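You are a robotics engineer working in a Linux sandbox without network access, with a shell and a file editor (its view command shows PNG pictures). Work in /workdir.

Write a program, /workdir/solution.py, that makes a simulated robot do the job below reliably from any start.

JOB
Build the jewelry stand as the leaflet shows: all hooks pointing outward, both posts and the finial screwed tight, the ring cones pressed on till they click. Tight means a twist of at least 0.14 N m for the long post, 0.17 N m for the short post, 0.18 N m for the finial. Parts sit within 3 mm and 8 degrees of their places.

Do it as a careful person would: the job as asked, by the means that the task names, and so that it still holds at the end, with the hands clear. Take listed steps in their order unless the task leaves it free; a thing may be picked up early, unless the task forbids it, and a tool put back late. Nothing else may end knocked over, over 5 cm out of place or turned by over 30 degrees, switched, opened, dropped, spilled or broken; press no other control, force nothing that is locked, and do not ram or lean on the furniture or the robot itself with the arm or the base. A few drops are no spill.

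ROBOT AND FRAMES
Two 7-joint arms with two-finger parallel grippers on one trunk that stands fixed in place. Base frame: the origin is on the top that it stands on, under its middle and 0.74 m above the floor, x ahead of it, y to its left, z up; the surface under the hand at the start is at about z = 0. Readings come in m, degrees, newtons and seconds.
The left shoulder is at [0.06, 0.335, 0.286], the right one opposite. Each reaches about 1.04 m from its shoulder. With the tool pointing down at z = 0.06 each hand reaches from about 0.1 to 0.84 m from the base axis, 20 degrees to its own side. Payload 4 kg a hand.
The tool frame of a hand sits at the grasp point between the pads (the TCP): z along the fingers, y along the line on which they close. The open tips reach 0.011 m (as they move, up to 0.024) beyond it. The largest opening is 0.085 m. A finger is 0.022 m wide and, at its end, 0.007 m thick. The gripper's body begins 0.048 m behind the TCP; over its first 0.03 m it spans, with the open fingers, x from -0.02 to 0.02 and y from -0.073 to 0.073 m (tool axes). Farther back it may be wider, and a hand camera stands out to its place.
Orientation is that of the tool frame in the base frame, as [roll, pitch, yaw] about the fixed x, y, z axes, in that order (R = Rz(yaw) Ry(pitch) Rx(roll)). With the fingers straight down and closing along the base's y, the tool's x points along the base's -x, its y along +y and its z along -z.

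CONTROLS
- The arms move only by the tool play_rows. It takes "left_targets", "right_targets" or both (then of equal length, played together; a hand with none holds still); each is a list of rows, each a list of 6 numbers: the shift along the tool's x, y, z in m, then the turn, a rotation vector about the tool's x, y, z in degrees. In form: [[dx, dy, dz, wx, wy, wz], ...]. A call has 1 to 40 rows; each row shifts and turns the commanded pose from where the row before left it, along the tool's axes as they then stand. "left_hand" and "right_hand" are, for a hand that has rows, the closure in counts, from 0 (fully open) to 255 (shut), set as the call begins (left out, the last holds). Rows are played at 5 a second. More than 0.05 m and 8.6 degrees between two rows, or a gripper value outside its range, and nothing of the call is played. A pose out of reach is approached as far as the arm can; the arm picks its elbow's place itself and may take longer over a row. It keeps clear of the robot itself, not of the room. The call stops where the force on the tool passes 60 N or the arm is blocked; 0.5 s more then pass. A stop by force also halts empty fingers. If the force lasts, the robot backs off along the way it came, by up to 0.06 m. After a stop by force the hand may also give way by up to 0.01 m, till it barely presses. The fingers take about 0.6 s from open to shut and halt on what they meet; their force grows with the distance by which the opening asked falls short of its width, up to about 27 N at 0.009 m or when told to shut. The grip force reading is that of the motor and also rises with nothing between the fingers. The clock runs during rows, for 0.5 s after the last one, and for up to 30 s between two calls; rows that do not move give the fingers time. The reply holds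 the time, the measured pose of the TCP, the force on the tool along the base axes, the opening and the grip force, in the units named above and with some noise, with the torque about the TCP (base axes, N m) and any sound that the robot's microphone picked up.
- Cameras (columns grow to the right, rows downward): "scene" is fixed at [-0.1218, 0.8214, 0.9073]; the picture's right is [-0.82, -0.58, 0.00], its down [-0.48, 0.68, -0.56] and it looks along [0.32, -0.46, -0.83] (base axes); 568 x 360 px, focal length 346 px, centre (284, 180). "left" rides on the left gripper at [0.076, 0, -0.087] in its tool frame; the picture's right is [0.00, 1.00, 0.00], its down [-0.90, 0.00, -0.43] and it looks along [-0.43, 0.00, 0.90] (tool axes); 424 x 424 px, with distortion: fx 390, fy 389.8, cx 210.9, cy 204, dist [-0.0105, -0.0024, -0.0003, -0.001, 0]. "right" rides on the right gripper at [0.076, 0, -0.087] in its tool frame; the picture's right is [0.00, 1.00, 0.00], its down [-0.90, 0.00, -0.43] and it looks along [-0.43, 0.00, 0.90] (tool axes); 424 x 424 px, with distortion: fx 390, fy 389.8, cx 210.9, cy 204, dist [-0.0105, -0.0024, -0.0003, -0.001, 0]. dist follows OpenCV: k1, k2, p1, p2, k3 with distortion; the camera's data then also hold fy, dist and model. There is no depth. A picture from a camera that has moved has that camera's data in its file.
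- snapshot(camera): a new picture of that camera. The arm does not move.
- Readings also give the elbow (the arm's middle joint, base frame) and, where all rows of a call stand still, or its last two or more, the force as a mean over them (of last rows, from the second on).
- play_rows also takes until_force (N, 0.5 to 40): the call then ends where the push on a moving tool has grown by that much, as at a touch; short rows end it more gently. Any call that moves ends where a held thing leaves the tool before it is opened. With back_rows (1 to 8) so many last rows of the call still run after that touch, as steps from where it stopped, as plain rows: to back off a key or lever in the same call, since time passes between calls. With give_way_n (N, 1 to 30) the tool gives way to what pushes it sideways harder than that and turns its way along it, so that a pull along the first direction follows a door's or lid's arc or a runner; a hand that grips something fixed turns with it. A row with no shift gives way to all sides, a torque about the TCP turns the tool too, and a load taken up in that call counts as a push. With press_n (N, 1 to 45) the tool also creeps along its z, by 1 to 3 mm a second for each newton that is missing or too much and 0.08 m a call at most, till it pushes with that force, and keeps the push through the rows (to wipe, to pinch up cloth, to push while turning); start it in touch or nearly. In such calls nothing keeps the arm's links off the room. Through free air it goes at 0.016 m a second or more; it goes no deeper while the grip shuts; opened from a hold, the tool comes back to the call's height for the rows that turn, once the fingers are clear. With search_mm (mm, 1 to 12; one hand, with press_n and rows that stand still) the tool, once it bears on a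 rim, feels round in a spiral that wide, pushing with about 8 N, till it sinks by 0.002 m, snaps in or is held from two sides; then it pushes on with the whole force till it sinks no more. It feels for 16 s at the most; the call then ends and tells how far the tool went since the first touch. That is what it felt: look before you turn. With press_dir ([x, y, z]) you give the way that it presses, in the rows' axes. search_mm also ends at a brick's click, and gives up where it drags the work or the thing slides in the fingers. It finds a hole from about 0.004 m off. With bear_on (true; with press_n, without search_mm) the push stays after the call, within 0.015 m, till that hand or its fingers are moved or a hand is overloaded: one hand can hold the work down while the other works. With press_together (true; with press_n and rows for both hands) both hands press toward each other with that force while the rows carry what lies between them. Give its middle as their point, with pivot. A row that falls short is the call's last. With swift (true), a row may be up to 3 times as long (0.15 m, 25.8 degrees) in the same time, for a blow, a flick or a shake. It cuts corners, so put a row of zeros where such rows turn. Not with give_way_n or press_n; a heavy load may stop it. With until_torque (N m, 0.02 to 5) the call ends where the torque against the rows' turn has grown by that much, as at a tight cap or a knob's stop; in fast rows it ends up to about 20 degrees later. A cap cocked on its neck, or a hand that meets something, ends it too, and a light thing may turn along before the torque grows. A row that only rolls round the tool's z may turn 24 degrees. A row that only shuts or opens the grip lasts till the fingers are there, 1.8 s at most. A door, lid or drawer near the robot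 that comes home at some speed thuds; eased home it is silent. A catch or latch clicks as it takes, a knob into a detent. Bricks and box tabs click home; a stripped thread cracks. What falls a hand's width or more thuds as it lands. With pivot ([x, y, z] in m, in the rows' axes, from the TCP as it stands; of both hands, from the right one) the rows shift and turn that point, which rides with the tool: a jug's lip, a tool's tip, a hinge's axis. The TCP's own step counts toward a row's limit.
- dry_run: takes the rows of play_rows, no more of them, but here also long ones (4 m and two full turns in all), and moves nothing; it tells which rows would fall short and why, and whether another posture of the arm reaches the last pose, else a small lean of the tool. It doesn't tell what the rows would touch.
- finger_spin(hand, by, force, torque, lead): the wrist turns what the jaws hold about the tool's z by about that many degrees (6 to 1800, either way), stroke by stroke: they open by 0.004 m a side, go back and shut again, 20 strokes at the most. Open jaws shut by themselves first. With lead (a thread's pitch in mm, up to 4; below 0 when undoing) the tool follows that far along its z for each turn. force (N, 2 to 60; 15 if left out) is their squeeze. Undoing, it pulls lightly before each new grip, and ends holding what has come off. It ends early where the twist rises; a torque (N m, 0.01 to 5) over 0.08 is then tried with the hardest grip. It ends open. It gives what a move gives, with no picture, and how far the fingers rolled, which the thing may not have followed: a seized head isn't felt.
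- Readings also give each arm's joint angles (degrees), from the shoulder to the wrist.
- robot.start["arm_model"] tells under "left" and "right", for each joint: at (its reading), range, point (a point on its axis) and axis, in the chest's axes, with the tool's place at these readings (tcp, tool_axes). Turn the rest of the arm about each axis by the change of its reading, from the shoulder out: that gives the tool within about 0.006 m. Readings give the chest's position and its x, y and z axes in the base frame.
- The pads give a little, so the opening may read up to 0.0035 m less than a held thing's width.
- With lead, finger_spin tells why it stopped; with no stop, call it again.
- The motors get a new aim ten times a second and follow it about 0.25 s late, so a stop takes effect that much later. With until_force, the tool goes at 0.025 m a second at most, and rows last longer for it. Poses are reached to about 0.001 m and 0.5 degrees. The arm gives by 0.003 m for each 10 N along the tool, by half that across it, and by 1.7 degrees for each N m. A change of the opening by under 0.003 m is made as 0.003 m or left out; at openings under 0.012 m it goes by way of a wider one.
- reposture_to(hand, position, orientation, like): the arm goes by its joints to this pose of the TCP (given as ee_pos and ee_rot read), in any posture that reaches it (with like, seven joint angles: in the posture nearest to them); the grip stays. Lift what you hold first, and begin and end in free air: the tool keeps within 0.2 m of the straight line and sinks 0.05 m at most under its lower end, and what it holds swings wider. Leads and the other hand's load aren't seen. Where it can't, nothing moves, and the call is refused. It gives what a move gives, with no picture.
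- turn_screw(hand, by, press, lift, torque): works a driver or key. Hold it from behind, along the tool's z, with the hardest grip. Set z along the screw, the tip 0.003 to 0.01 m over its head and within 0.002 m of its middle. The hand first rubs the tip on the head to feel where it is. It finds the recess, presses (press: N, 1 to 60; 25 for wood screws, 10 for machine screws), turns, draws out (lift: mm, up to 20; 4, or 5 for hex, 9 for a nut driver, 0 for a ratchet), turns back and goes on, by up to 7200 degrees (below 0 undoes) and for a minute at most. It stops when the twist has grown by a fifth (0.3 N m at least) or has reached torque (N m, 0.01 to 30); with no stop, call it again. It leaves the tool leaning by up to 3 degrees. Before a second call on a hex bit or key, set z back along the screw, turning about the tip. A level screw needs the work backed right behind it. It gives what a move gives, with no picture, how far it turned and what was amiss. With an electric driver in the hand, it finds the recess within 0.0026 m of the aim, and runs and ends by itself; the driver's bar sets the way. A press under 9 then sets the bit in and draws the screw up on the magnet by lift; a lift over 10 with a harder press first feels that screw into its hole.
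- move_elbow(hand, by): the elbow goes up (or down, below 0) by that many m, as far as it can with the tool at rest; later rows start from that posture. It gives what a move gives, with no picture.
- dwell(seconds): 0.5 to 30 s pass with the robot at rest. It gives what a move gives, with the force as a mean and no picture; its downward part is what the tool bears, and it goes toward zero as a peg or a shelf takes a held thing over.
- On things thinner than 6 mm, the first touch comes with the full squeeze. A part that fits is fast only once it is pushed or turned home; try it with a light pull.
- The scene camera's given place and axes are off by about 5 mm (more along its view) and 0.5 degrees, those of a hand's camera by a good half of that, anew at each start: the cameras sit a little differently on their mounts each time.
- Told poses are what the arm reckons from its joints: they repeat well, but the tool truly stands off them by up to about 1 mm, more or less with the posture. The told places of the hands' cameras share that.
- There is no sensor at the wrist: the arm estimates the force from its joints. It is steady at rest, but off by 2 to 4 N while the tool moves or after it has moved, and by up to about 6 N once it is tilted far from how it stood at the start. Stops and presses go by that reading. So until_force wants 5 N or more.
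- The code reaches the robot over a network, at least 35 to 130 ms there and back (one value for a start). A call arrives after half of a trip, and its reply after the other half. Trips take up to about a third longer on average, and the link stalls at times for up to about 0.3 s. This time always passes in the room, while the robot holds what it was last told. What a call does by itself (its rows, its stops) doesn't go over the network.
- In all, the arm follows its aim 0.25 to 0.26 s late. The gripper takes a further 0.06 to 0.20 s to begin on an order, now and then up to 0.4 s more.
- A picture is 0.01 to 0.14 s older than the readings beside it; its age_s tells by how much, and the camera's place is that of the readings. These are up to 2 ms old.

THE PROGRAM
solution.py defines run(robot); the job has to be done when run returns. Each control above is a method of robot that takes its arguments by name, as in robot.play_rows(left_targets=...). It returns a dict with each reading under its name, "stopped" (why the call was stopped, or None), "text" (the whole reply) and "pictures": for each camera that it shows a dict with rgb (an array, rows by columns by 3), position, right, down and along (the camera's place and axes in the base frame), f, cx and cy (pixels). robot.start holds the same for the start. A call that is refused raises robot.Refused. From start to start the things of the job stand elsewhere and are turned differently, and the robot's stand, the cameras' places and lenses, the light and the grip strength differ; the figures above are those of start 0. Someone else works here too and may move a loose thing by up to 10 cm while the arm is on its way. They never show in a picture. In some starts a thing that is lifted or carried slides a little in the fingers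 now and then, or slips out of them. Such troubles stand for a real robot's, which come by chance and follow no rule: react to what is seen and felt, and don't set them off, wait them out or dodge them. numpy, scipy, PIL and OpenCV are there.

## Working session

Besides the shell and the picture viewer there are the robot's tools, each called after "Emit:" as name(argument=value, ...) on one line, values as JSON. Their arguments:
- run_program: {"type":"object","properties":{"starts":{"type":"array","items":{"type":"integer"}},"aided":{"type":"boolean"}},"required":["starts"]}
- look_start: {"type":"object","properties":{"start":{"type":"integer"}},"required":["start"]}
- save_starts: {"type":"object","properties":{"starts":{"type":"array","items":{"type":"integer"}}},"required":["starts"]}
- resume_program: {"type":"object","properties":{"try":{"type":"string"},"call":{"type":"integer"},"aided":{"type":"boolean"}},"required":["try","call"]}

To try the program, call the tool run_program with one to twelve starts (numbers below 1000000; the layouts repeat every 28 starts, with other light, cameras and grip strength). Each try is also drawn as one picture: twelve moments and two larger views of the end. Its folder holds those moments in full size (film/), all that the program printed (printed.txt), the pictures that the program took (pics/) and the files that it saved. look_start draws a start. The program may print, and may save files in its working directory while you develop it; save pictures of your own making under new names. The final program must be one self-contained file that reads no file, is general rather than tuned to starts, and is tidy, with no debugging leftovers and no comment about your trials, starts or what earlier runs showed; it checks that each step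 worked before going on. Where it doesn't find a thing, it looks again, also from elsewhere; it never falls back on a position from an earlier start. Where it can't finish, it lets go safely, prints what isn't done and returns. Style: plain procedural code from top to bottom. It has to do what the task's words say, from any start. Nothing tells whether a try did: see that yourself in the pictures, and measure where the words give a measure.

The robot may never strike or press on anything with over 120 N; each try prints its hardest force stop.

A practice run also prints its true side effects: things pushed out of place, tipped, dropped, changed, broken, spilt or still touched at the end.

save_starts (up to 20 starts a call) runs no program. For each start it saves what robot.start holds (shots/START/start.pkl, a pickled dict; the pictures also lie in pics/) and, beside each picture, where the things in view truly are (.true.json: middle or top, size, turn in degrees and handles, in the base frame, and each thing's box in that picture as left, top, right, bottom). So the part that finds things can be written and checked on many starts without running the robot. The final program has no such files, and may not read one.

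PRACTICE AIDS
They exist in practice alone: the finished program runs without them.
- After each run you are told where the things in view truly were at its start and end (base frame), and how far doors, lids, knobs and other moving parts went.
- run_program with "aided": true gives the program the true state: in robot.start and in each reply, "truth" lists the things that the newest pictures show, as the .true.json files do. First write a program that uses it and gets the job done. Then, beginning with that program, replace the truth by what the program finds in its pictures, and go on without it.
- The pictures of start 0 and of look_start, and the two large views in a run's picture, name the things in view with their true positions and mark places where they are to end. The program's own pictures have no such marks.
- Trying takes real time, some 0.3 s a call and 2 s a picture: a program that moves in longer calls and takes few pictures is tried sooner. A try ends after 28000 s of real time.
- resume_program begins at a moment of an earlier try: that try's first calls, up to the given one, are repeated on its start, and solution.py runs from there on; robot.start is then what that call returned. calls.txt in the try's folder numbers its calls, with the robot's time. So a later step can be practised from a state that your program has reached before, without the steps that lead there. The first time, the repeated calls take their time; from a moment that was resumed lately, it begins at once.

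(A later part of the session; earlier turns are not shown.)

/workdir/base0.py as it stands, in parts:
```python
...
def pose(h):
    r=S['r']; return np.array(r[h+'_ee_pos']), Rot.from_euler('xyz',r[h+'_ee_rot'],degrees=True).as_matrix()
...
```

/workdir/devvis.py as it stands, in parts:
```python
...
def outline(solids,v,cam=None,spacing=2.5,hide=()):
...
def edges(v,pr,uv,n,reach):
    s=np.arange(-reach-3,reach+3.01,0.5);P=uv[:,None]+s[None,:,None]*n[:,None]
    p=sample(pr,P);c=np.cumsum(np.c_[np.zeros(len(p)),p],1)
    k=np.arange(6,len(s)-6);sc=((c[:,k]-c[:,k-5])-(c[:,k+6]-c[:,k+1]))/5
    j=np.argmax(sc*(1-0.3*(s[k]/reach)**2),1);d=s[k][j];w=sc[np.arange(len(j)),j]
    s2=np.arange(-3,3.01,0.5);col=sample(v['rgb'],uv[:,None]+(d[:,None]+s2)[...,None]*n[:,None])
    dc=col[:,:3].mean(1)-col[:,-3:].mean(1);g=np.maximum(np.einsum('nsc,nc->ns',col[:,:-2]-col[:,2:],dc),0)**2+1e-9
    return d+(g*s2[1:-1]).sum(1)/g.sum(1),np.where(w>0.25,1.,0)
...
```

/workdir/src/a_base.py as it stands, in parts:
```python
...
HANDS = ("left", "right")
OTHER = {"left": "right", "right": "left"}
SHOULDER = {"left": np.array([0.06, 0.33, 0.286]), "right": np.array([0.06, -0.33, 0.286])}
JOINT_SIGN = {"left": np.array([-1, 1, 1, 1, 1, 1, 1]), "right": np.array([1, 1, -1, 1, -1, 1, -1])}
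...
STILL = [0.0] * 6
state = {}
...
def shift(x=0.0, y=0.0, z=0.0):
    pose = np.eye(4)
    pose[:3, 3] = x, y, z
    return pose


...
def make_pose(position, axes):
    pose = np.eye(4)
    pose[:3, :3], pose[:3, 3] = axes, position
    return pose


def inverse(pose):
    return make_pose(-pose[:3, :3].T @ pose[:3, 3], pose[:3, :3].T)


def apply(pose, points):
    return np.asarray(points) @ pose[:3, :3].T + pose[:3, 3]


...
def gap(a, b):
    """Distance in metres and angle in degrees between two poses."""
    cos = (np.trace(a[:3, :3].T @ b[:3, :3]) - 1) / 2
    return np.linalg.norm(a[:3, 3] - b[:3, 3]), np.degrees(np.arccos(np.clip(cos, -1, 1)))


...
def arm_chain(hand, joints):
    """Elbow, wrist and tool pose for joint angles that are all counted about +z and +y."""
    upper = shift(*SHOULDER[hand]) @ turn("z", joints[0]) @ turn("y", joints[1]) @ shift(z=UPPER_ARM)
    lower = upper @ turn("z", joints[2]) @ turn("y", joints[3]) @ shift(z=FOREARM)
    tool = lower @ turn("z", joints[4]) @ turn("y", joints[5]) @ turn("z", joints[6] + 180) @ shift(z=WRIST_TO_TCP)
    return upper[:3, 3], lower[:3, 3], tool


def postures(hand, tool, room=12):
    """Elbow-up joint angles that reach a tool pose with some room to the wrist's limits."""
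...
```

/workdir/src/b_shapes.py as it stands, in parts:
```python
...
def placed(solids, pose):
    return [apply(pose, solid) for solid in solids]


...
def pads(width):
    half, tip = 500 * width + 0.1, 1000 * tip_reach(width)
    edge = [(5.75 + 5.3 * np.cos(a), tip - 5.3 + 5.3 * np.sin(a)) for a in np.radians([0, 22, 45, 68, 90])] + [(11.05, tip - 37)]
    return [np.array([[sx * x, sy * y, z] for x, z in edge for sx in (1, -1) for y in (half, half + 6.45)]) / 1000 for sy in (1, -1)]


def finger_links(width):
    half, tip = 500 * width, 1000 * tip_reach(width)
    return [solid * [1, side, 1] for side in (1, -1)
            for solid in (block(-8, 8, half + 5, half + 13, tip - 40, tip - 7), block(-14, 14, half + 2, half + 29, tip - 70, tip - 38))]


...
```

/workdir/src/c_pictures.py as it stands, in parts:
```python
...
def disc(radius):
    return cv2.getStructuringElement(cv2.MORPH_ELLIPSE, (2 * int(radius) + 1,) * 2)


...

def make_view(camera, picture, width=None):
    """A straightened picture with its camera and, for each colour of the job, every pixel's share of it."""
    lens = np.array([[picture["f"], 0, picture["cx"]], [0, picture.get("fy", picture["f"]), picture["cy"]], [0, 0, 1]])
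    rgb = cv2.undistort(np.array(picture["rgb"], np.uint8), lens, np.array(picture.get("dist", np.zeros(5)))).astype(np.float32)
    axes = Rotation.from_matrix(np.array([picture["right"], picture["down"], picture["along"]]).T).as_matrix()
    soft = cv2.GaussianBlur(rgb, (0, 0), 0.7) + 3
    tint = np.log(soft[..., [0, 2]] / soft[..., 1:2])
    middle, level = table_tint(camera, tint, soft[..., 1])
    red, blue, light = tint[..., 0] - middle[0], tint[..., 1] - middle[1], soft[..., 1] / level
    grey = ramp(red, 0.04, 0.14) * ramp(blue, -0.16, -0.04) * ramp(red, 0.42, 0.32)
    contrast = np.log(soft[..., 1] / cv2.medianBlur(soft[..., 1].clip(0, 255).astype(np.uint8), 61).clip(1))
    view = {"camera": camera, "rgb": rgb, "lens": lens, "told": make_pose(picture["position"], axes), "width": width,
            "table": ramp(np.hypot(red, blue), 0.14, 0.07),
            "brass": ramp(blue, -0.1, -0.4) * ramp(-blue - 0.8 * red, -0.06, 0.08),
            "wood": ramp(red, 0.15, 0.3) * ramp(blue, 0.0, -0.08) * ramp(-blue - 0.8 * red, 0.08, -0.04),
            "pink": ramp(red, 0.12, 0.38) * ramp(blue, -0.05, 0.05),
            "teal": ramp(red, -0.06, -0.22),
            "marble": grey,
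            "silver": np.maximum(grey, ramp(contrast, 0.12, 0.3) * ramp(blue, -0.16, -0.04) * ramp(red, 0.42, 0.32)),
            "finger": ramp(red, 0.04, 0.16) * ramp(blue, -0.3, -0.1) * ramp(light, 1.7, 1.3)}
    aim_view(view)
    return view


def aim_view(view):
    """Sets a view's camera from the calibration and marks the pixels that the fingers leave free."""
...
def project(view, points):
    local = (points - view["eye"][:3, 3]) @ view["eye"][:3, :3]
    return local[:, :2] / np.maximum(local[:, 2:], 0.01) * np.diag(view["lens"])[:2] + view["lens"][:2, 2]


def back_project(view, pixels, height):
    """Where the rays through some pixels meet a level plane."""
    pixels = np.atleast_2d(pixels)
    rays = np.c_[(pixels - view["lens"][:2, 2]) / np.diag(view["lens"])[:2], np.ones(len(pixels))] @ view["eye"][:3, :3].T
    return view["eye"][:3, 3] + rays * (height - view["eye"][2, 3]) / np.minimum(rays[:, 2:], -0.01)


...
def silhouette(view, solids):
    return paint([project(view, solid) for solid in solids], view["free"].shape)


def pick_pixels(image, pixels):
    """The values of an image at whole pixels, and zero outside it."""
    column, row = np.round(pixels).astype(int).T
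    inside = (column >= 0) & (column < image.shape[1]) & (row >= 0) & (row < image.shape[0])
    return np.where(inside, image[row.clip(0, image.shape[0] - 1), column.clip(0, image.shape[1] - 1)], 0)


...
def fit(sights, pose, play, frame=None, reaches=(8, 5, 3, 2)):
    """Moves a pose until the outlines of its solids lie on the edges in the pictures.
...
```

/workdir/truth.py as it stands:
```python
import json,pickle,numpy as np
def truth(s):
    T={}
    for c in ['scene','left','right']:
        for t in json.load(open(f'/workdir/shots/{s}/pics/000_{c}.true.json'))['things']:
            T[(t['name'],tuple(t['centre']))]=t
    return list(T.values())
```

View /workdir/tmp/a.png

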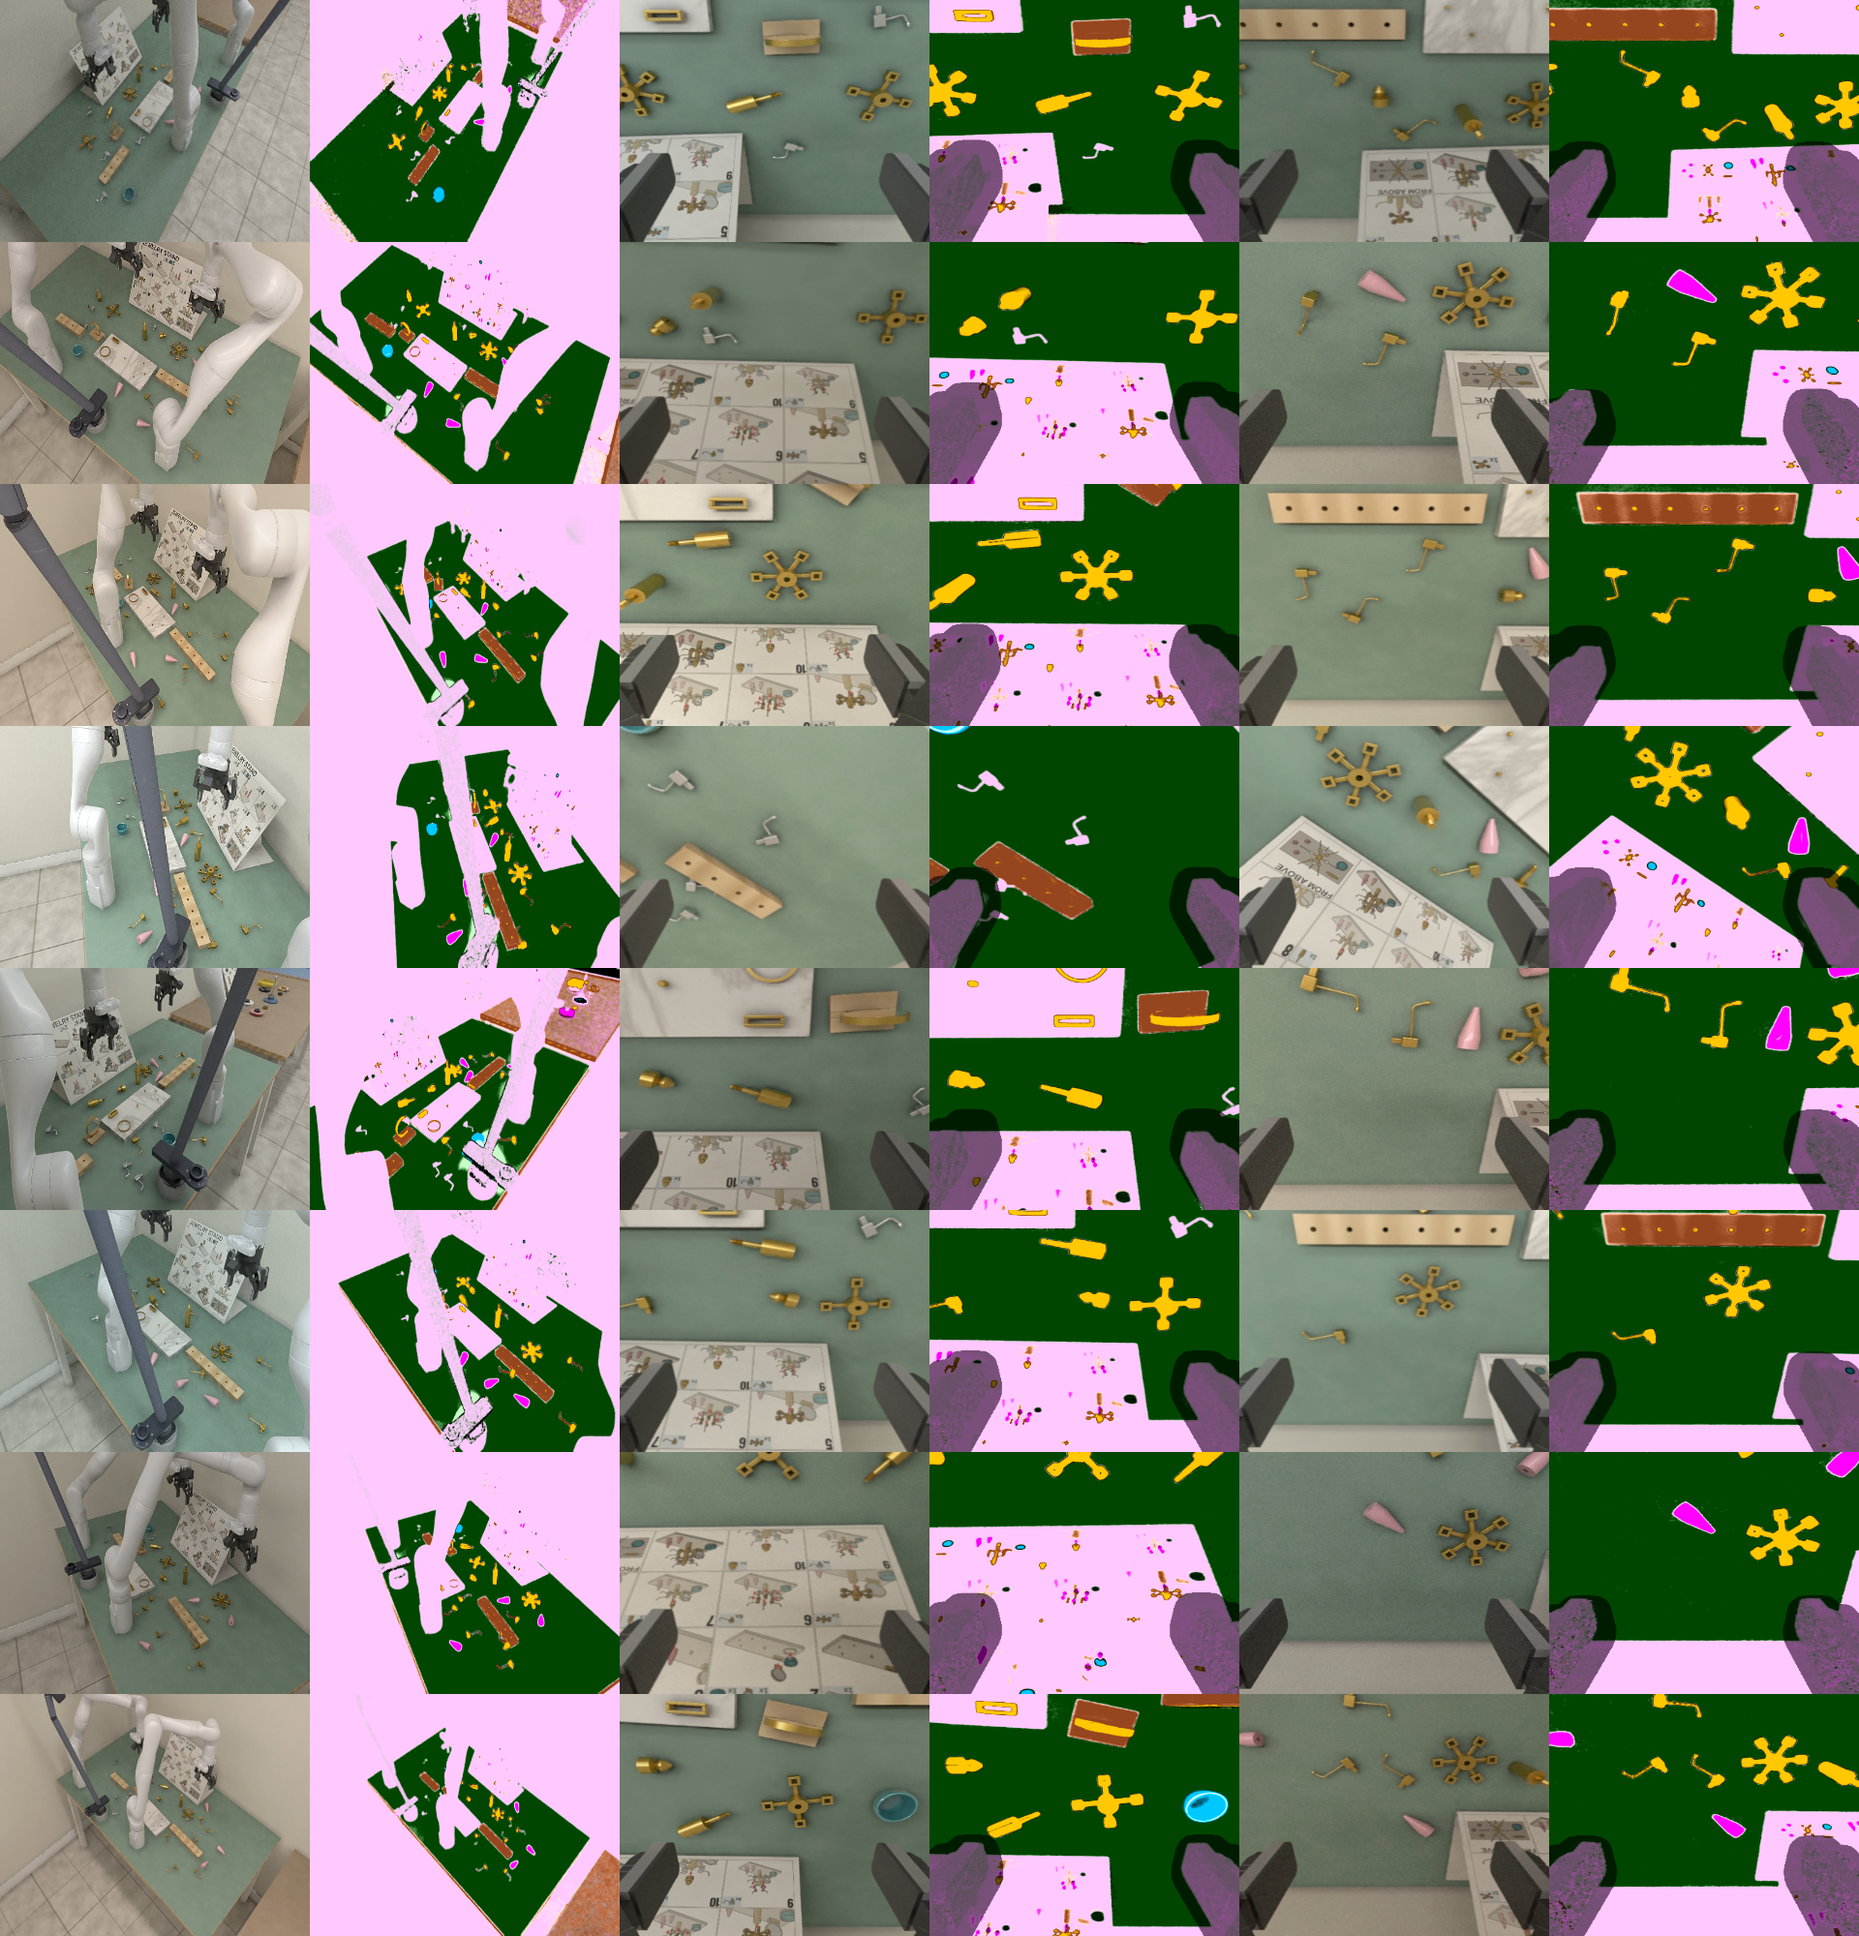

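```bash
cd /workdir && grep travel runs/007_start6/printed.txt | cut -c1-170; head -30 runs/006_start0/printed.txt | cut -c1-200; sed -n '/def run/,$p' runs/006_start0/solution.py
```

```text
travel left 8.6 None [0.0014 0.1414] [50.  9.  0. 89. -0. 82. 20.] [-19.  -0.  23.   1.  -3.   0.   4.]
travel right 17.1 None [0.001  0.2449] [-48.   7.   0.  91.  -0.  82. -18.] [-25.   2.  30.  -1.  -4.   0.   4.]
travel left 26.7 None [0.0012 0.3332] [-46.  19.   0.  94.  -7.  82. 157.] [ 28.   5. -40.  -1.  13.   0. -15.]
travel left 29.5 None [0.0009 0.1544] [-73.   1.   0. 135.  19.  37. 113.] [ 40.   2. -41.  -1.   3.   1.  -3.]
travel left 33.0 None [0.001  0.0987] [-40.  13.   0. 102. -15.  71. 116.] [ 25.   3. -31.  -1.   8.  -2.  -8.]
travel left 36.0 None [0.0009 0.1846] [-78.  19.   0. 112.  17.  55.  62.] [ 20.   3. -26.  -1.  10.   4. -10.]
travel left 38.8 None [0.0013 0.1144] [-41.   6.   0. 111. -16.  57.  68.] [ 17.   1. -19.  -1.   3.  -1.  -2.]
travel left 41.5 None [0.0013 0.    ] [-66.  32.   0.  89.   9.  71.  31.] [  8.   1. -13.  -0.   6.   1.  -6.]
travel left 45.0 None [0.001  0.2922] [-51.   2.   0. 115.  -0.  48.   0.] [ 5.  0. -5. -0. -0.  0.  1.]
travel left 47.4 None [0.0006 0.    ] [-51.  37.   0.  79.   0.  78.  -0.] [ 2.  0. -3. -0.  2.  0. -1.]
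travel left 50.7 None [0.0007 0.0718] [-60.   6.   0. 111.  16.  57. -68.] [-7. -0.  8.  0. -1. -0.  1.]
travel left 53.2 None [0.0009 0.2327] [-35.  32.   0.  89.  -9.  71. -31.] [-6.  0.  9.  0. -5.  1.  5.]
travel left 57.1 None [0.0006 0.2649] [ -61.   13.    0.  102.   15.   71. -116.] [-18.  -0.  22.   1.  -5.  -1.   6.]
travel left 59.9 None [0.0007 0.    ] [-23.  19.   0. 112. -17.  55. -62.] [-17.   0.  22.   1.  -7.   3.   8.]
travel left 64.2 None [0.0013 0.    ] [ -55.   19.    0.   94.    7.   82. -157.] [-25.   1.  34.   1.  -9.  -0.  12.]
travel left 67.1 None [0.0018 0.    ] [ -28.    1.    0.  135.  -19.   37. -113.] [-34.  -1.  35.   1.  -0.   1.   1.]
travel left 75.2 None [0.0013 0.3655] [-27.  28.   0. 141.  87. -23. -26.] [ 30.   7. -40.  -1. -65.  21.  65.]
travel left 89.8 None [0.0008 0.1   ] [50.  9.  0. 89. -0. 82. 20.] [ 28.   3. -34.  -1.   6.   0.  -7.]
travel right 96.0 None [0.0003 0.1593] [ 63.  29.   0.  77.  -7.  88. 155.] [-17.   3.  29.  -1. -12.   3.  11.]
travel right 98.8 None [0.0005 0.    ] [ 42.  11.   0. 123.  18.  37. 120.] [-33.   4.  39.  -1. -17.  -2.  17.]
travel right 101.9 None [0.0004 0.    ] [ 67.  23.   0.  87. -15.  75. 113.] [-26.   5.  41.  -1. -17.   6.  15.]
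travel right 105.0 None [0.0005 0.    ] [36. 27.  0. 98. 17. 59. 68.] [-32.   9.  50.  -1. -31.  -1.  28.]
travel right 108.0 None [0.0011 0.2022] [ 66.  16.   0.  98. -15.  59.  65.] [-39.   9.  55.  -1. -22.   9.  20.]
travel right 110.9 None [0.001  0.1381] [45. 42.  0. 70.  9. 80. 34.] [-24.  10.  54.  -1. -37.   4.  27.]
travel right 113.9 None [0.0004 0.2758] [ 59.  12.   0. 103.  -0.  50.   0.] [-51.  18.  76.  -2. -41.  11.  37.]
travel right 117.4 None [0.0008 0.    ] [59. 49.  0. 57.  0. 89.  0.] [-20.  11.  57.  -1. -41.   9.  24.]
travel right 121.2 None [0.0012 0.3053] [ 51.  16.   0.  98.  15.  59. -65.] [-48.  31.  91.  -1. -59.  12.  54.]
travel right 125.3 None [0.0015 0.    ] [ 72.  42.   0.  70.  -9.  80. -34.] [-27.  15.  64.  -2. -42.  17.  29.]
travel right 129.8 None [0.0011 0.    ] [  50.   23.    0.   87.   15.   75. -113.] [-40.  35.  97.  -2. -61.  15.  55.]
travel right 133.9 None [0.0004 0.    ] [ 81.  27.   0.  98. -17.  59. -68.] [-41.  25.  77.  -2. -43.  29.  38.]
travel right 138.8 None [0.0002 0.    ] [  55.   29.    0.   77.    7.   88. -155.] [-35.  27.  89.  -2. -49.  15.  46.]
travel right 142.6 None [0.0004 0.    ] [  75.   11.    0.  123.  -18.   37. -120.] [-57.  32.  90.  -2. -45.  34.  48.]
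travel right 158.4 None [0.0008 0.    ] [ 67.  54.   0.  73. -10.  77. 161.] [-0.  0. -0. -0. -0.  0. -0.]
travel right 172.2 None [0.0015 0.1733] [-48.   7.   0.  91.  -0.  82. -18.] [ 2. -0. -3.  0.  0.  0. -1.]
travel left 176.4 None [0.0015 0.2449] [-27.  13.   0.  88.  -0.  80.  63.] [ 45.  13. -69.  -1.  24.   5. -24.]
travel right 180.9 None [0.0008 0.    ] [ -8.  11.   0. 105.  64.  86.  64.] [-14.   1.  16.  -0.  -2.  -3.   2.]
zero t 1.3 real 0.6 [0.4045, 0.4795, 0.3051] [180.0, 0.1, 180.0] [-0.1, 0.0, 0.0] 0.0853 0.2 [3.0, 10.4, 32.2, 96.7, -5.8, 74.5, -149.7] None
zero t 2.1 real 1.0 [0.4045, 0.4795, 0.3051] [180.0, 0.1, 180.0] [0.1, 0.1, 0.0] 0.0853 0.1 [3.0, 10.4, 32.2, 96.7, -5.8, 74.5, -149.7] None
zero t 2.9 real 1.4 [0.4045, 0.4795, 0.3051] [180.0, 0.1, 180.0] [0.0, 0.0, 0.1] 0.0853 0.1 [3.0, 10.4, 32.2, 96.7, -5.8, 74.5, -149.7] None
0.3mm t 3.8 real 1.9 [0.4045, 0.4795, 0.3051] [180.0, 0.1, 180.0] [0.0, 0.0, 0.1] 0.0853 0.2 [3.0, 10.4, 32.2, 96.7, -5.8, 74.5, -149.7] None
0.3mm t 4.6 real 2.3 [0.4045, 0.4795, 0.3051] [180.0, 0.1, 180.0] [0.0, 0.1, 0.0] 0.0853 0.0 [3.0, 10.4, 32.2, 96.7, -5.8, 74.5, -149.7] None
0.3mm t 5.4 real 2.8 [0.4036, 0.4786, 0.3051] [180.0, 0.1, 180.0] [1.0, 0.0, 0.2] 0.0853 0.0 [3.1, 10.2, 32.2, 96.9, -5.7, 74.4, -149.8] None
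0.3mm t 6.2 real 3.5 [0.403, 0.4797, 0.3051] [180.0, 0.1, 180.0] [0.0, -0.3, 0.5] 0.0853 0.1 [2.9, 10.2, 32.2, 96.9, -5.7, 74.4, -149.6] None
big t 7.4 real 4.2 [0.4031, 0.5692, 0.3053] [-179.9, 0.0, 180.0] [-0.2, -0.4, 0.1] 0.0853 0.0 [-8.8, 17.0, 35.7, 89.3, -10.2, 77.0, -134.4] None
zero t 8.2 real 4.7 [0.403, 0.5693, 0.3051] [180.0, 0.1, 180.0] [-0.3, -0.3, 0.4] 0.0853 0.1 [-8.7, 17.0, 35.7, 89.4, -10.1, 76.8, -134.4] None
zero t 9.0 real 5.3 [0.4031, 0.5693, 0.3052] [180.0, 0.1, 180.0] [-0.3, -0.3, 0.4] 0.0853 0.0 [-8.7, 16.9, 35.7, 89.4, -10.1, 76.8, -134.4] None
zero t 9.9 real 5.8 [0.4031, 0.5693, 0.3051] [180.0, 0.1, 180.0] [-0.3, -0.3, 0.5] 0.0853 0.0 [-8.7, 16.9, 35.7, 89.4, -10.1, 76.8, -134.4] None
dwell t 11.5 real 6.7 [0.4031, 0.5693, 0.3051] [180.0, 0.1, 180.0] [-0.3, -0.3, 0.3] 0.0853 0.0 [-8.7, 16.9, 35.7, 89.4, -10.1, 76.8, -134.4] None
big t 13.1 real 7.9 [0.4029, 0.4794, 0.305] [180.0, 0.1, 180.0] [0.8, 0.9, 0.4] 0.0853 0.1 [3.5, 10.2, 32.9, 97.0, -5.8, 74.4, -149.6] None
dwell t 33.7 real 19.1 [0.4029, 0.4793, 0.305] [180.0, 0.1, 180.0] [0.9, 0.9, 0.6] 0.0853 0.1 [3.5, 10.2, 32.9, 97.0, -5.8, 74.4, -149.5] None
g40 t 34.8 real 19.7 [0.4029, 0.4793, 0.305] [180.0, 0.1, 180.0] [0.9, 0.9, 0.5] 0.0724 0.1 [3.5, 10.2, 32.9, 97.0, -5.8, 74.4, -149.5] None
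g80 t 35.8 real 20.3 [0.4028, 0.4793, 0.305] [180.0, 0.1, 180.0] [0.9, 0.9, 0.5] 0.0583 0.0 [3.5, 10.2, 32.9, 97.0, -5.8, 74.4, -149.5] None
g120 t 37.0 real 20.9 [0.4028, 0.4793, 0.3049] [180.0, 0.1, 180.0] [0.9, 0.8, 0.5] 0.0454 0.0 [3.5, 10.2, 32.9, 97.0, -5.8, 74.4, -149.5] None
g160 t 38.0 real 21.6 [0.4028, 0.4793, 0.3049] [180.0, 0.1, 180.0] [1.0, 0.8, 0.5] 0.0313 0.0 [3.5, 10.2, 32.9, 97.0, -5.8, 74.4, -149.5] None
g200 t 39.1 real 22.3 [0.4028, 0.4793, 0.3049] [180.0, 0.1, 180.0] [1.0, 0.9, 0.5] 0.0184 0.1 [3.5, 10.2, 32.9, 97.0, -5.8, 74.4, -149.5] None
g230 t 40.5 real 23.3 [0.4028, 0.4793, 0.3048] [180.0, 0.1, 180.0] [0.9, 0.9, 0.6] 0.0083 0.1 [3.5, 10.2, 32.9, 97.0, -5.8, 74.4, -149.5] None
g255 t 41.5 real 24.0 [0.4027, 0.4793, 0.3048] [180.0, 0.1, 180.0] [1.0, 0.9, 0.6] 0.0 21.7 [3.5, 10.2, 32.9, 97.0, -5.8, 74.4, -149.5] None
g220 t 42.6 real 24.7 [0.4027, 0.4793, 0.3048] [180.0, 0.1, 180.0] [1.0, 0.9, 0.6] 0.0119 0.0 [3.5, 10.2, 32.9, 97.0, -5.8, 74.4, -149.5] None
g0 t 44.0 real 25.5 [0.4027, 0.4793, 0.3047] [180.0, 0.1, 180.0] [0.9, 0.8, 0.5] 0.0853 0.0 [3.5, 10.2, 32.9, 97.0, -5.8, 74.4, -149.5] None
{'stopped': None, 'text': 'every row is in reach', 'every row is in reach': '', 'pictures': {}}
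every row is in reach
left hand would fall short: row 1 (row 1: joint 4 at its end (1 is at the shoulder); short by 0.132 m and 0.0 degrees; no clear posture reaches the last pose from here; it does with the tool turned by
rep t 52.2 real 31.0 [0.4026, 0.4795, 0.3045] [180.0, -0.1, 29.9] [0.8, 0.1, -0.6] 0.0853 0.1 [-36.9, 10.5, -15.8, 95.8, 3.0, 74.0, -9.4] None
time: 52.2
left_ee_pos: [0.4026, 0.4795, 0.3045]
left_ee_rot: [180.0, -0.1, 29.9]
def run(robot):
    S['robot']=robot; upd(robot.start)
    t0=time.time()
    def P(tag,r,h='left'):
        print(tag,'t',r['time'],'real %.1f'%(time.time()-t0),r[h+'_ee_pos'],r[h+'_ee_rot'],r[h+'_ft_force'],r[h+'_gripper_width'],r[h+'_finger_force'],r[h+'_joint angles'],r['stopped'])
    Z=[[0.]*6]
    for i in range(3): P('zero',upd(robot.play_rows(left_targets=Z)))
    for i in range(4): P('0.3mm',upd(robot.play_rows(left_targets=[[0.0003,0,0,0,0,0]])))
    P('big',upd(robot.play_rows(left_targets=[[0,0.045,0,0,0,0]]*2)))
    for i in range(3): P('zero',upd(robot.play_rows(left_targets=Z)))
    P('dwell',upd(robot.dwell(seconds=1)))
    P('big',upd(robot.play_rows(left_targets=[[0,-0.045,0,0,0,0]]*2+Z*3)))
    P('dwell',upd(robot.dwell(seconds=20)))
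    for g in [40,80,120,160,200,230,255,220,0]:
        P('g%d'%g,upd(robot.play_rows(left_targets=Z,left_hand=g)))
    r=robot.dry_run(left_targets=[[0,0,0,0,0,-90]]);print(r)
    r=robot.dry_run(left_targets=[[0,0,0,0,0,90]]);print(r['text'])
    r=robot.dry_run(left_targets=[[0.25,-0.1,0.28,0,0,0]]);print(r['text'])
    p,R=pose('left')
    r=upd(robot.reposture_to(hand='left',position=list(p),orientation=[180,0,30]));P('rep',r);print(r['text'])
    r=upd(robot.reposture_to(hand='left',position=list(p),orientation=[180,0,-150]));P('rep',r)
    for i in range(3): P('snap',robot.snapshot(camera='left'))
    P('snap',robot.snapshot(camera='scene'))
```

```bash
cd /workdir && sed -i 's/"pink": ramp(red, 0.12, 0.38) \* ramp(blue, -0.05, 0.05)/"pink": ramp(red, 0.24, 0.4) * ramp(blue, -0.05, 0.05)/' src/c_pictures.py && cat > src/d_room.py <<'EOF'


# ---------------------------------------------------------------- the room: table edges, tall things and low clutter

def grid(step, *heights):
    return np.stack(np.meshgrid(np.arange(-0.4, 1.1, step), np.arange(-1.2, 1.2, step), heights), -1).reshape(-1, 3)


def column(start, end, radius):
    return np.c_[np.linspace(start, end, 24), np.full(24, radius)]


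ROBOT_BODY = np.vstack([column((0, 0, 0), (0, 0, 0.08), 0.06), column((0.04, 0, 0.08), (-0.06, 0, 0.08), 0.04),
                        column((0, 0, 0.08), (-0.25, 0, 0.8), 0.04),
                        *[column(SHOULDER[hand] * [1, 1, 0], SHOULDER[hand], 0.05) for hand in HANDS]])
FINE_GRID = grid(0.004, 0.001)


def bare_table(view):
    return cv2.morphologyEx((view["table"] > 0.5).astype(np.uint8) & view["free"], cv2.MORPH_OPEN, disc(4))


def pale_things(view):
    """The pixels of large things without a colour of their own: the slab, the leaflet, the walls and the robot."""
    pale = (sum(view[colour] for colour in ("table", "wood", "brass", "pink", "teal")) < 0.5).astype(np.uint8)
    pale = cv2.morphologyEx(pale, cv2.MORPH_OPEN, disc(1.5))
    size = 0.012 * view["lens"][0, 0] / view["eye"][2, 3]
    return cv2.morphologyEx(cv2.morphologyEx(pale, cv2.MORPH_CLOSE, disc(size * 0.6)), cv2.MORPH_OPEN, disc(size * 1.3))


def widen_table(view):
    """Adds what a view shows of the table to its known outline. Past the outline there may be a wall, except behind the robot."""
    shown = back_project(view, np.argwhere(bare_table(view)[::3, ::3])[:, ::-1] * 3.0, 0)[:, :2]
    points = np.vstack([state["table"], shown[np.linalg.norm(shown, axis=1) < 1.5]])
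    hull = ConvexHull(points)
    state["table"], state["edges"] = points[hull.vertices], hull.equations
    state["walls"] = hull.equations[hull.equations[:, 0] > -0.6]


def inside(points, edges):
    """How far some points lie inside the nearest of some edges."""
    return -(points[:, :2] @ edges[:, :2].T + edges[:, 2]).max(1)


def map_tall_things(views, slab):
    """Keeps as obstacles those cells over the table through which no view has seen the table, the slab or a part."""
    cells = grid(0.02, *np.arange(0.02, 0.29, 0.02))
    cells = cells[(inside(cells, state["edges"]) > 0.03) & (cKDTree(ROBOT_BODY[:, :2]).query(cells[:, :2])[0] > 0.17)]
    for view in views:
        pale = pale_things(view) & ~cv2.dilate(silhouette(view, placed(SHAPE["slab"], slab)), disc(10))
        cells = cells[pick_pixels(view["free"] & ~pale, project(view, cells)) == 0]
    crowd = cKDTree(cells).query_ball_point(cells, 0.021, return_length=True)
    state["tall"] = cells[(crowd > 3) & (crowd < 7)]


def map_clutter(view):
    """Notes where a view shows something low on the table that is not a known part, such as a rack."""
    known = silhouette(view, [solid for thing in state["things"] for solid in placed(SHAPE[thing["kind"]], thing["pose"])])
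    coloured = (sum(view[colour] for colour in ("wood", "brass", "pink", "teal")) > 0.5).astype(np.uint8)
    wood = cv2.morphologyEx((view["wood"] > 0.5).astype(np.uint8), cv2.MORPH_OPEN, disc(2))
    stray = cv2.morphologyEx(coloured & ~cv2.dilate(known, disc(4)), cv2.MORPH_OPEN, disc(2)) | wood
    near = np.flatnonzero(np.abs(FINE_GRID[:, :2] - view["eye"][:2, 3]).max(1) < 0.45)
    low, high = project(view, FINE_GRID[near]), project(view, FINE_GRID[near] + [0, 0, 0.013])
    usable = view["free"] & ~pale_things(view)
    shown = (pick_pixels(usable, low) > 0) & (pick_pixels(usable, high) > 0)
    state["clutter"][near[shown]] = (pick_pixels(stray, low) & pick_pixels(stray, high))[shown]


def obstacles(hand, without=None):
    """Everything that a hand has to keep clear of, as points with a radius."""
    elbow, wrist, tool = arm_chain(OTHER[hand], joints_of(OTHER[hand]))
    other_arm = [column(SHOULDER[OTHER[hand]], elbow, 0.07), column(elbow, wrist, 0.06), column(wrist, tool[:3, 3], 0.1)]
    clutter = FINE_GRID[state["clutter"]]
    groups = [(state["tall"], 0.016), (clutter + [0, 0, 0.007], 0.002), (clutter + [0, 0, 0.014], 0.002)]
    groups += [(apply(thing["pose"], SKIN[thing["kind"]]), 0.0005) for thing in state["things"]
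               if thing is not without and thing is not state["held"]]
    return np.vstack([ROBOT_BODY, *other_arm, *[np.c_[points, np.full(len(points), radius)] for points, radius in groups]])


def hand_shape(width, load=()):
    """The hand at an opening, with the solids that it holds: corners, boxes and the margins that they need."""
    solids = pads(width) + finger_links(width) + HAND_BODY + list(load)
    margins = np.array([0.0] * 2 + [0.001] * 4 + [0.004] * len(HAND_BODY) + [0.0] * len(load))
    low, high = np.array([solid.min(0) for solid in solids]), np.array([solid.max(0) for solid in solids])
    return {"corners": np.vstack(solids), "corner margins": np.repeat(margins, [len(solid) for solid in solids]),
            "low": low, "high": high, "margins": margins}


def clearance(tool, shape, points, links=()):
    """The room in metres, up to 0.03, that a hand and some points on its arm have at a pose."""
    corners = apply(tool, shape["corners"])
    room = min(0.03, 5 * (corners[:, 2] - shape["corner margins"] - 0.001).min(), inside(corners, state["walls"]).min())
    if room < -0.02:
        return room
    local = (points[:, :3] - tool[:3, 3]) @ tool[:3, :3]
    near = (np.abs(local[:, 0]) < 0.2) & (np.abs(local[:, 1]) < 0.18) & (local[:, 2] < 0.2)
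    local, radii = local[near], points[near, 3]
    for low, high, margin in zip(shape["low"], shape["high"], shape["margins"]):
        beyond = np.maximum(np.maximum(low - local, local - high), 0)
        room = min(room, (np.sqrt(np.einsum("ij,ij->i", beyond, beyond)) - radii).min(initial=1) - margin)
    high = points[points[:, 2] > 0.1]
    for link in links:
        room = min(room, (np.linalg.norm(high[:, :3] - link, axis=1) - high[:, 3]).min() - 0.05, inside(link[None], state["walls"])[0] - 0.05)
    return room


def posture_clearance(hand, joints, shape, points):
    elbow, wrist, tool = arm_chain(hand, joints)
    return clearance(tool, shape, points, (elbow, (elbow + wrist) / 2, (elbow + 3 * wrist) / 4))
EOF
cat > src/e_motion.py <<'EOF'


# ---------------------------------------------------------------- moving

class Trouble(Exception):
    """A step did not go as planned."""


def tool_pose(hand):
    reading = state["reading"]
    return make_pose(reading[hand + "_ee_pos"], Rotation.from_euler("xyz", reading[hand + "_ee_rot"], degrees=True).as_matrix())


def joints_of(hand):
    return np.array(state["reading"][hand + "_joint angles"]) * JOINT_SIGN[hand]


def opening(hand):
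    return state["reading"][hand + "_gripper_width"]


def call(control, **arguments):
    try:
        state["reading"] = getattr(state["robot"], control)(**arguments)
    except state["robot"].Refused as refusal:
        raise Trouble(f"{control} was refused: {refusal}") from refusal
    return state["reading"]


def play(hand, rows, width=None, **options):
    if width is not None:
        options[hand + "_hand"] = int(np.clip(round(255 * (1 - width / OPEN)), 0, 255))
    return call("play_rows", **{hand + "_targets": rows}, **options)


def set_jaws(hand, width):
    play(hand, [STILL], width)


def move(hand, *poses, step=0.04, **options):
    """Moves the tool in straight lines through some poses."""
    start, rows = tool_pose(hand), []
    for goal in poses:
        distance, angle = gap(start, goal)
        count = int(np.ceil(max(distance / step, angle / 7, 1)))
        spin = Rotation.from_matrix(start[:3, :3].T @ goal[:3, :3]).as_rotvec() / count
        for i in range(count):
            axes = start[:3, :3] @ Rotation.from_rotvec(i * spin).as_matrix()
            rows.append([float(value) for value in (*(axes.T @ (goal[:3, 3] - start[:3, 3]) / count), *np.degrees(spin))])
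        start = goal
    for first in range(0, len(rows), 40):
        if play(hand, rows[first:first + 40], **options)["stopped"]:
            break
    return state["reading"]


def raised(pose, height):
    return shift(z=height) @ pose


def carried_shape(hand):
    held = state["held"]
    return hand_shape(opening(hand), placed(SHAPE[held["kind"]], held["grip"]) if held and held["hand"] == hand else ())


def route(hand, goal):
    """Postures by which the arm gets to a goal posture without touching anything."""
    start, shape, points = joints_of(hand), carried_shape(hand), obstacles(hand)
    needed = min(0.02, *[posture_clearance(hand, joints, shape, points) - 0.003 for joints in (start, goal)])

    def higher(joints, height):
        options = postures(hand, raised(arm_chain(hand, joints)[2], height), room=2)
        return min(options, key=lambda option: np.abs(option - joints).max(), default=joints)

    def folded(joints, lean, bend):
        return np.array([joints[0], lean, 0, bend, 0, 170 - lean - bend, joints[6]])

    ways = [[]] + [[higher((start + goal) / 2, height)] for height in (0.06, 0.14)]
    for height in (0.08, 0.16, 0.26):
        ways += [[higher(start, height)], [higher(goal, height)], [higher(start, height), higher(goal, height)]]
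    for lean, bend in ((0, 85), (-20, 100)):
        middle = [folded(start, lean, bend), folded(goal, lean, bend)]
        ways += [middle[:1], middle[1:], middle, [higher(start, 0.12), *middle, higher(goal, 0.12)]]
    for way in ways:
        stops = [start, *way, goal]
        samples = [joints for a, b in zip(stops, stops[1:]) for joints in np.linspace(a, b, int(np.abs(b - a).max() / 4) + 3)[1:]]
        if all(posture_clearance(hand, joints, shape, points) >= needed for joints in samples):
            return stops[1:]
    raise Trouble(f"the {hand} arm finds no clear way")


def travel(hand, goal):
    """Takes the arm to a posture."""
    for joints in route(hand, goal):
        tool = arm_chain(hand, joints)[2]
        call("reposture_to", hand=hand, position=tool[:3, 3].tolist(), like=(joints * JOINT_SIGN[hand]).tolist(),
             orientation=Rotation.from_matrix(tool[:3, :3]).as_euler("xyz", degrees=True).tolist())
        distance, angle = gap(tool, tool_pose(hand))
        if distance > 0.01 or angle > 3:
            raise Trouble(f"the {hand} arm did not arrive: {state['reading']['stopped']}")


def park(hand):
    """Folds an arm away to its own side."""
    if hand in state["parked"]:
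        return
    side, shape, points = np.sign(SHOULDER[hand][1]), hand_shape(OPEN), obstacles(hand)
    options = [np.array([side * swing, -15, 0, 105, 0, 90, np.clip(joints_of(hand)[6], -90, 90)]) for swing in (90, 70, 110, 50, 130, 30, 10)]
    travel(hand, max(options, key=lambda joints: posture_clearance(hand, joints, shape, points)))
    state["parked"].add(hand)


def use(hand):
    park(OTHER[hand])
    state["parked"].discard(hand)


def look(hand):
    return make_view(hand, state["robot"].snapshot(camera=hand)["pictures"][hand], opening(hand))
EOF
sed -i 's/^STILL = .*/OPEN = 0.0853\nSTILL = [0.0] * 6/' src/a_base.py
cat > src/g_survey.py <<'EOF'


# ---------------------------------------------------------------- surveying the table

def begin(robot):
    state.update({"robot": robot, "reading": robot.start, "table tint": {}, "mount": {}, "mount error": {}, "lens": {},
                  "things": [], "held": None, "parked": set(), "tall": np.zeros((0, 3)),
                  "clutter": np.zeros(len(FINE_GRID), bool), "table": np.array([SHOULDER[hand][:2] for hand in HANDS])})
    views = [make_view("scene", robot.start["pictures"]["scene"])]
    for hand in HANDS:
        state["mount"][hand] = inverse(tool_pose(hand)) @ told_eye(robot.start["pictures"][hand])
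        views.append(make_view(hand, robot.start["pictures"][hand], opening(hand)))
        state["lens"][hand] = views[-1]["lens"]
    for view in views:
        widen_table(view)
    return views


def expected_view(hand, tool):
    return {"eye": tool @ state["mount"][hand], "lens": state["lens"][hand]}


def well_shown(view, points):
    pixels = project(view, points) - view["lens"][:2, 2]
    return (np.abs(pixels).max(1) < 165) & ((pixels[:, 1] < 50) | (np.abs(pixels[:, 0]) < 100))


def lookouts(hand):
    """High postures all round a shoulder, from which the camera sees the table near it and far from it."""
    return [np.array([swing, lean, 0, bend, 0, 180 - lean - bend - tilt, 0]) for swing in range(-135, 136, 15)
            for lean, bend, tilt in ((-28, 108, 12), (-22, 108, 36), (5, 78, 36))]


def sweep_table():
    """Takes pictures from above until they cover the table within reach."""
    cells, views = grid(0.02, 0), []
    cells = cells[(cKDTree(ROBOT_BODY[:, :2]).query(cells[:, :2])[0] > 0.06) & (cKDTree([SHOULDER[hand][:2] for hand in HANDS]).query(cells[:, :2])[0] < 0.8)]
    for hand in HANDS:
        use(hand)
        options, shape = lookouts(hand), hand_shape(OPEN)
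        while True:
            points, wanted = obstacles(hand), cells[inside(cells, state["edges"]) > 0.02]
            wanted = wanted[wanted[:, 1] * SHOULDER[hand][1] > -0.03] if hand == HANDS[0] else wanted
            gains = [well_shown(expected_view(hand, arm_chain(hand, joints)[2]), wanted).sum()
                     * (posture_clearance(hand, joints, shape, points) > 0.02) for joints in options]
            if max(gains) < 25:
                break
            best = options.pop(np.argmax([gain / (150 + np.abs(joints - joints_of(hand)).max()) for gain, joints in zip(gains, options)]))
            try:
                travel(hand, best)
            except Trouble:
                continue
            views.append(look(hand) | {"joints": best})
            widen_table(views[-1])
            cells = cells[~well_shown(views[-1], cells)]
        if hand not in state["mount error"]:
            calibrate(hand, [view for view in views if view["camera"] == hand])
    return views


def calibrate(hand, views):
    """Finds out how a camera truly sits, from the outline of its own fingers against the table."""
    travel(hand, max(views, key=lambda view: view["table"][230:400].mean())["joints"])
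    sights = []
    for width in (0.015, 0.045, OPEN):
        set_jaws(hand, width)
        view = look(hand)
        view["eye"] = state["mount"][hand]
        background = cv2.dilate(bare_table(view), disc(45))
        sights.append((view, "finger", pads(view["width"]), background & ~silhouette(view, finger_links(view["width"]))))
    tool, match, _ = fit(sights, np.eye(4), (4, 4, 4, 0.2, 0.2, 0.2), state["mount"][hand], (20, 14, 8, 4, 3, 2))
    state["mount error"][hand] = inverse(state["mount"][hand]) @ inverse(tool) @ state["mount"][hand]
    for view in views:
        aim_view(view)
    return match
EOF
python - <<'EOF'
import re
p='/workdir/src/c_pictures.py';s=open(p).read()
s=s.replace('''def make_view(camera''','''def told_eye(picture):
    return make_pose(picture["position"], Rotation.from_matrix(np.array([picture["right"], picture["down"], picture["along"]]).T).as_matrix())


def make_view(camera''')
s=s.replace('''    axes = Rotation.from_matrix(np.array([picture["right"], picture["down"], picture["along"]]).T).as_matrix()
''','').replace('"told": make_pose(picture["position"], axes)','"told": told_eye(picture)')
open(p,'w').write(s)
EOF
cat > src/DEV.py <<'EOF'


# ======== development only
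import pickle, time, traceback
LOG = open("log.txt", "w")
def log(*a):
    with np.printoptions(precision=4, suppress=True, linewidth=200):
        print("%7.1f" % state["reading"]["time"], *a, file=LOG, flush=True)
_call, _look = call, look
NCALL = [0]
def call(control, **arguments):
    NCALL[0] += 1
    try:
        r = _call(control, **arguments)
    except Trouble as e:
        log("  REFUSED", control, e)
        raise
    h = arguments.get("hand") or ("left" if "left_targets" in arguments else "right")
    o = {k: v for k, v in arguments.items() if not k.endswith("targets") and k not in ("position", "orientation", "like", "hand")}
    extra = [l for l in r["text"].split("\n") if l and not l.startswith(("time", "left_", "right_", "chest"))]
    dq = np.abs(np.array(r[h + "_joint angles"]) - arguments["like"]).max().round() if "like" in arguments else ""
    log("  #%d" % NCALL[0], control, h, o, r[h + "_ee_pos"], "F", r[h + "_ft_force"], "T", r[h + "_ft_torque"], "w", r[h + "_gripper_width"], dq, extra or "")
    return r
NPIC = [0]
def look(hand):
    NCALL[0] += 1
    r = state["robot"].snapshot(camera=hand)
    p = r["pictures"][hand]
    NPIC[0] += 1
    state["truth"] = r.get("truth")
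    log("  #%d" % NCALL[0], "picture", NPIC[0], hand)
    pickle.dump({"hand": hand, "picture": p, "width": opening(hand), "truth": r.get("truth"),
                 "state": {k: state[k] for k in ("table tint", "mount", "mount error", "things", "held")}}, open("v%03d.pkl" % NPIC[0], "wb"))
    return make_view(hand, p, opening(hand)) | {"n": NPIC[0]}
def save_state(name):
    pickle.dump({k: v for k, v in state.items() if k != "robot"}, open(name + ".pkl", "wb"))
EOF
cat > build.sh <<'EOF'
#!/bin/bash
# build.sh [extra files...] -> solution.py
cd /workdir && cat src/[a-z]_*.py "$@" > solution.py && python -m py_compile solution.py && wc -l solution.py
EOF
chmod +x build.sh
cat > src/T_survey.py <<'EOF'

_cal = calibrate
def calibrate(hand, views):
    m = _cal(hand, views)
    e = state["mount error"][hand]
    log("calib", hand, m, e[:3, 3] * 1000, Rotation.from_matrix(e[:3, :3]).as_rotvec(degrees=True))
def run(robot):
    t0 = time.time()
    pickle.dump(robot.start, open("start.pkl", "wb"))
    views = begin(robot)
    try:
        views += sweep_table()
    except Exception:
        log(traceback.format_exc())
    save_state("end")
    pickle.dump([v.get("n") for v in views], open("survey.pkl", "wb"))
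    print(len(views), state["reading"]["time"], time.time() - t0)
EOF
mv src/dev_motion.py src/DEVOLD_motion.py; ./build.sh src/DEV.py src/T_survey.py
cat > t1.py <<'EOF'
exec(open('dv.py').read())
for q in lookouts('left')[27:30]:
    e,w,t=arm_chain('left',q);c=t@make_pose([0.076,0,-0.087],np.array([[0,1,0],[-0.9026,0,-0.4305],[-0.4305,0,0.9026]]).T)
    v=dict(eye=c,lens=np.array([[390,0,212],[0,390,212],[0,0,1.]]))
    print(q,e,t[:3,3],c[:3,3],back_project(v,np.array([[212,47],[212,377.]]),0)[:,0]-0.06)
print(arm_chain('left',np.array([90,-15,0,105,0,90,0])))
EOF
python t1.py
```

```text
730 solution.py
[  0 -28   0 108   0  88   0] [-0.1376  0.33    0.6575] [0.2364 0.33   0.4094] [0.2927 0.33   0.5103] [ 0.3175 -0.144 ]
[  0 -22   0 108   0  58   0] [-0.0976  0.33    0.6762] [0.3979 0.33   0.4477] [0.4083 0.33   0.5628] [0.7198 0.2242]
[ 0  5  0 78  0 61  0] [0.0967 0.33   0.7052] [0.5907 0.33   0.4931] [0.601  0.33   0.6082] [0.9425 0.4069]
(array([0.06  , 0.2211, 0.6925]), array([0.06  , 0.5355, 0.6925]), array([[-0.    ,  1.    , -0.    ,  0.06  ],
       [ 1.    ,  0.    , -0.    ,  0.5355],
       [-0.    , -0.    , -1.    ,  0.383 ],
       [ 0.    ,  0.    ,  0.    ,  1.    ]]))
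```

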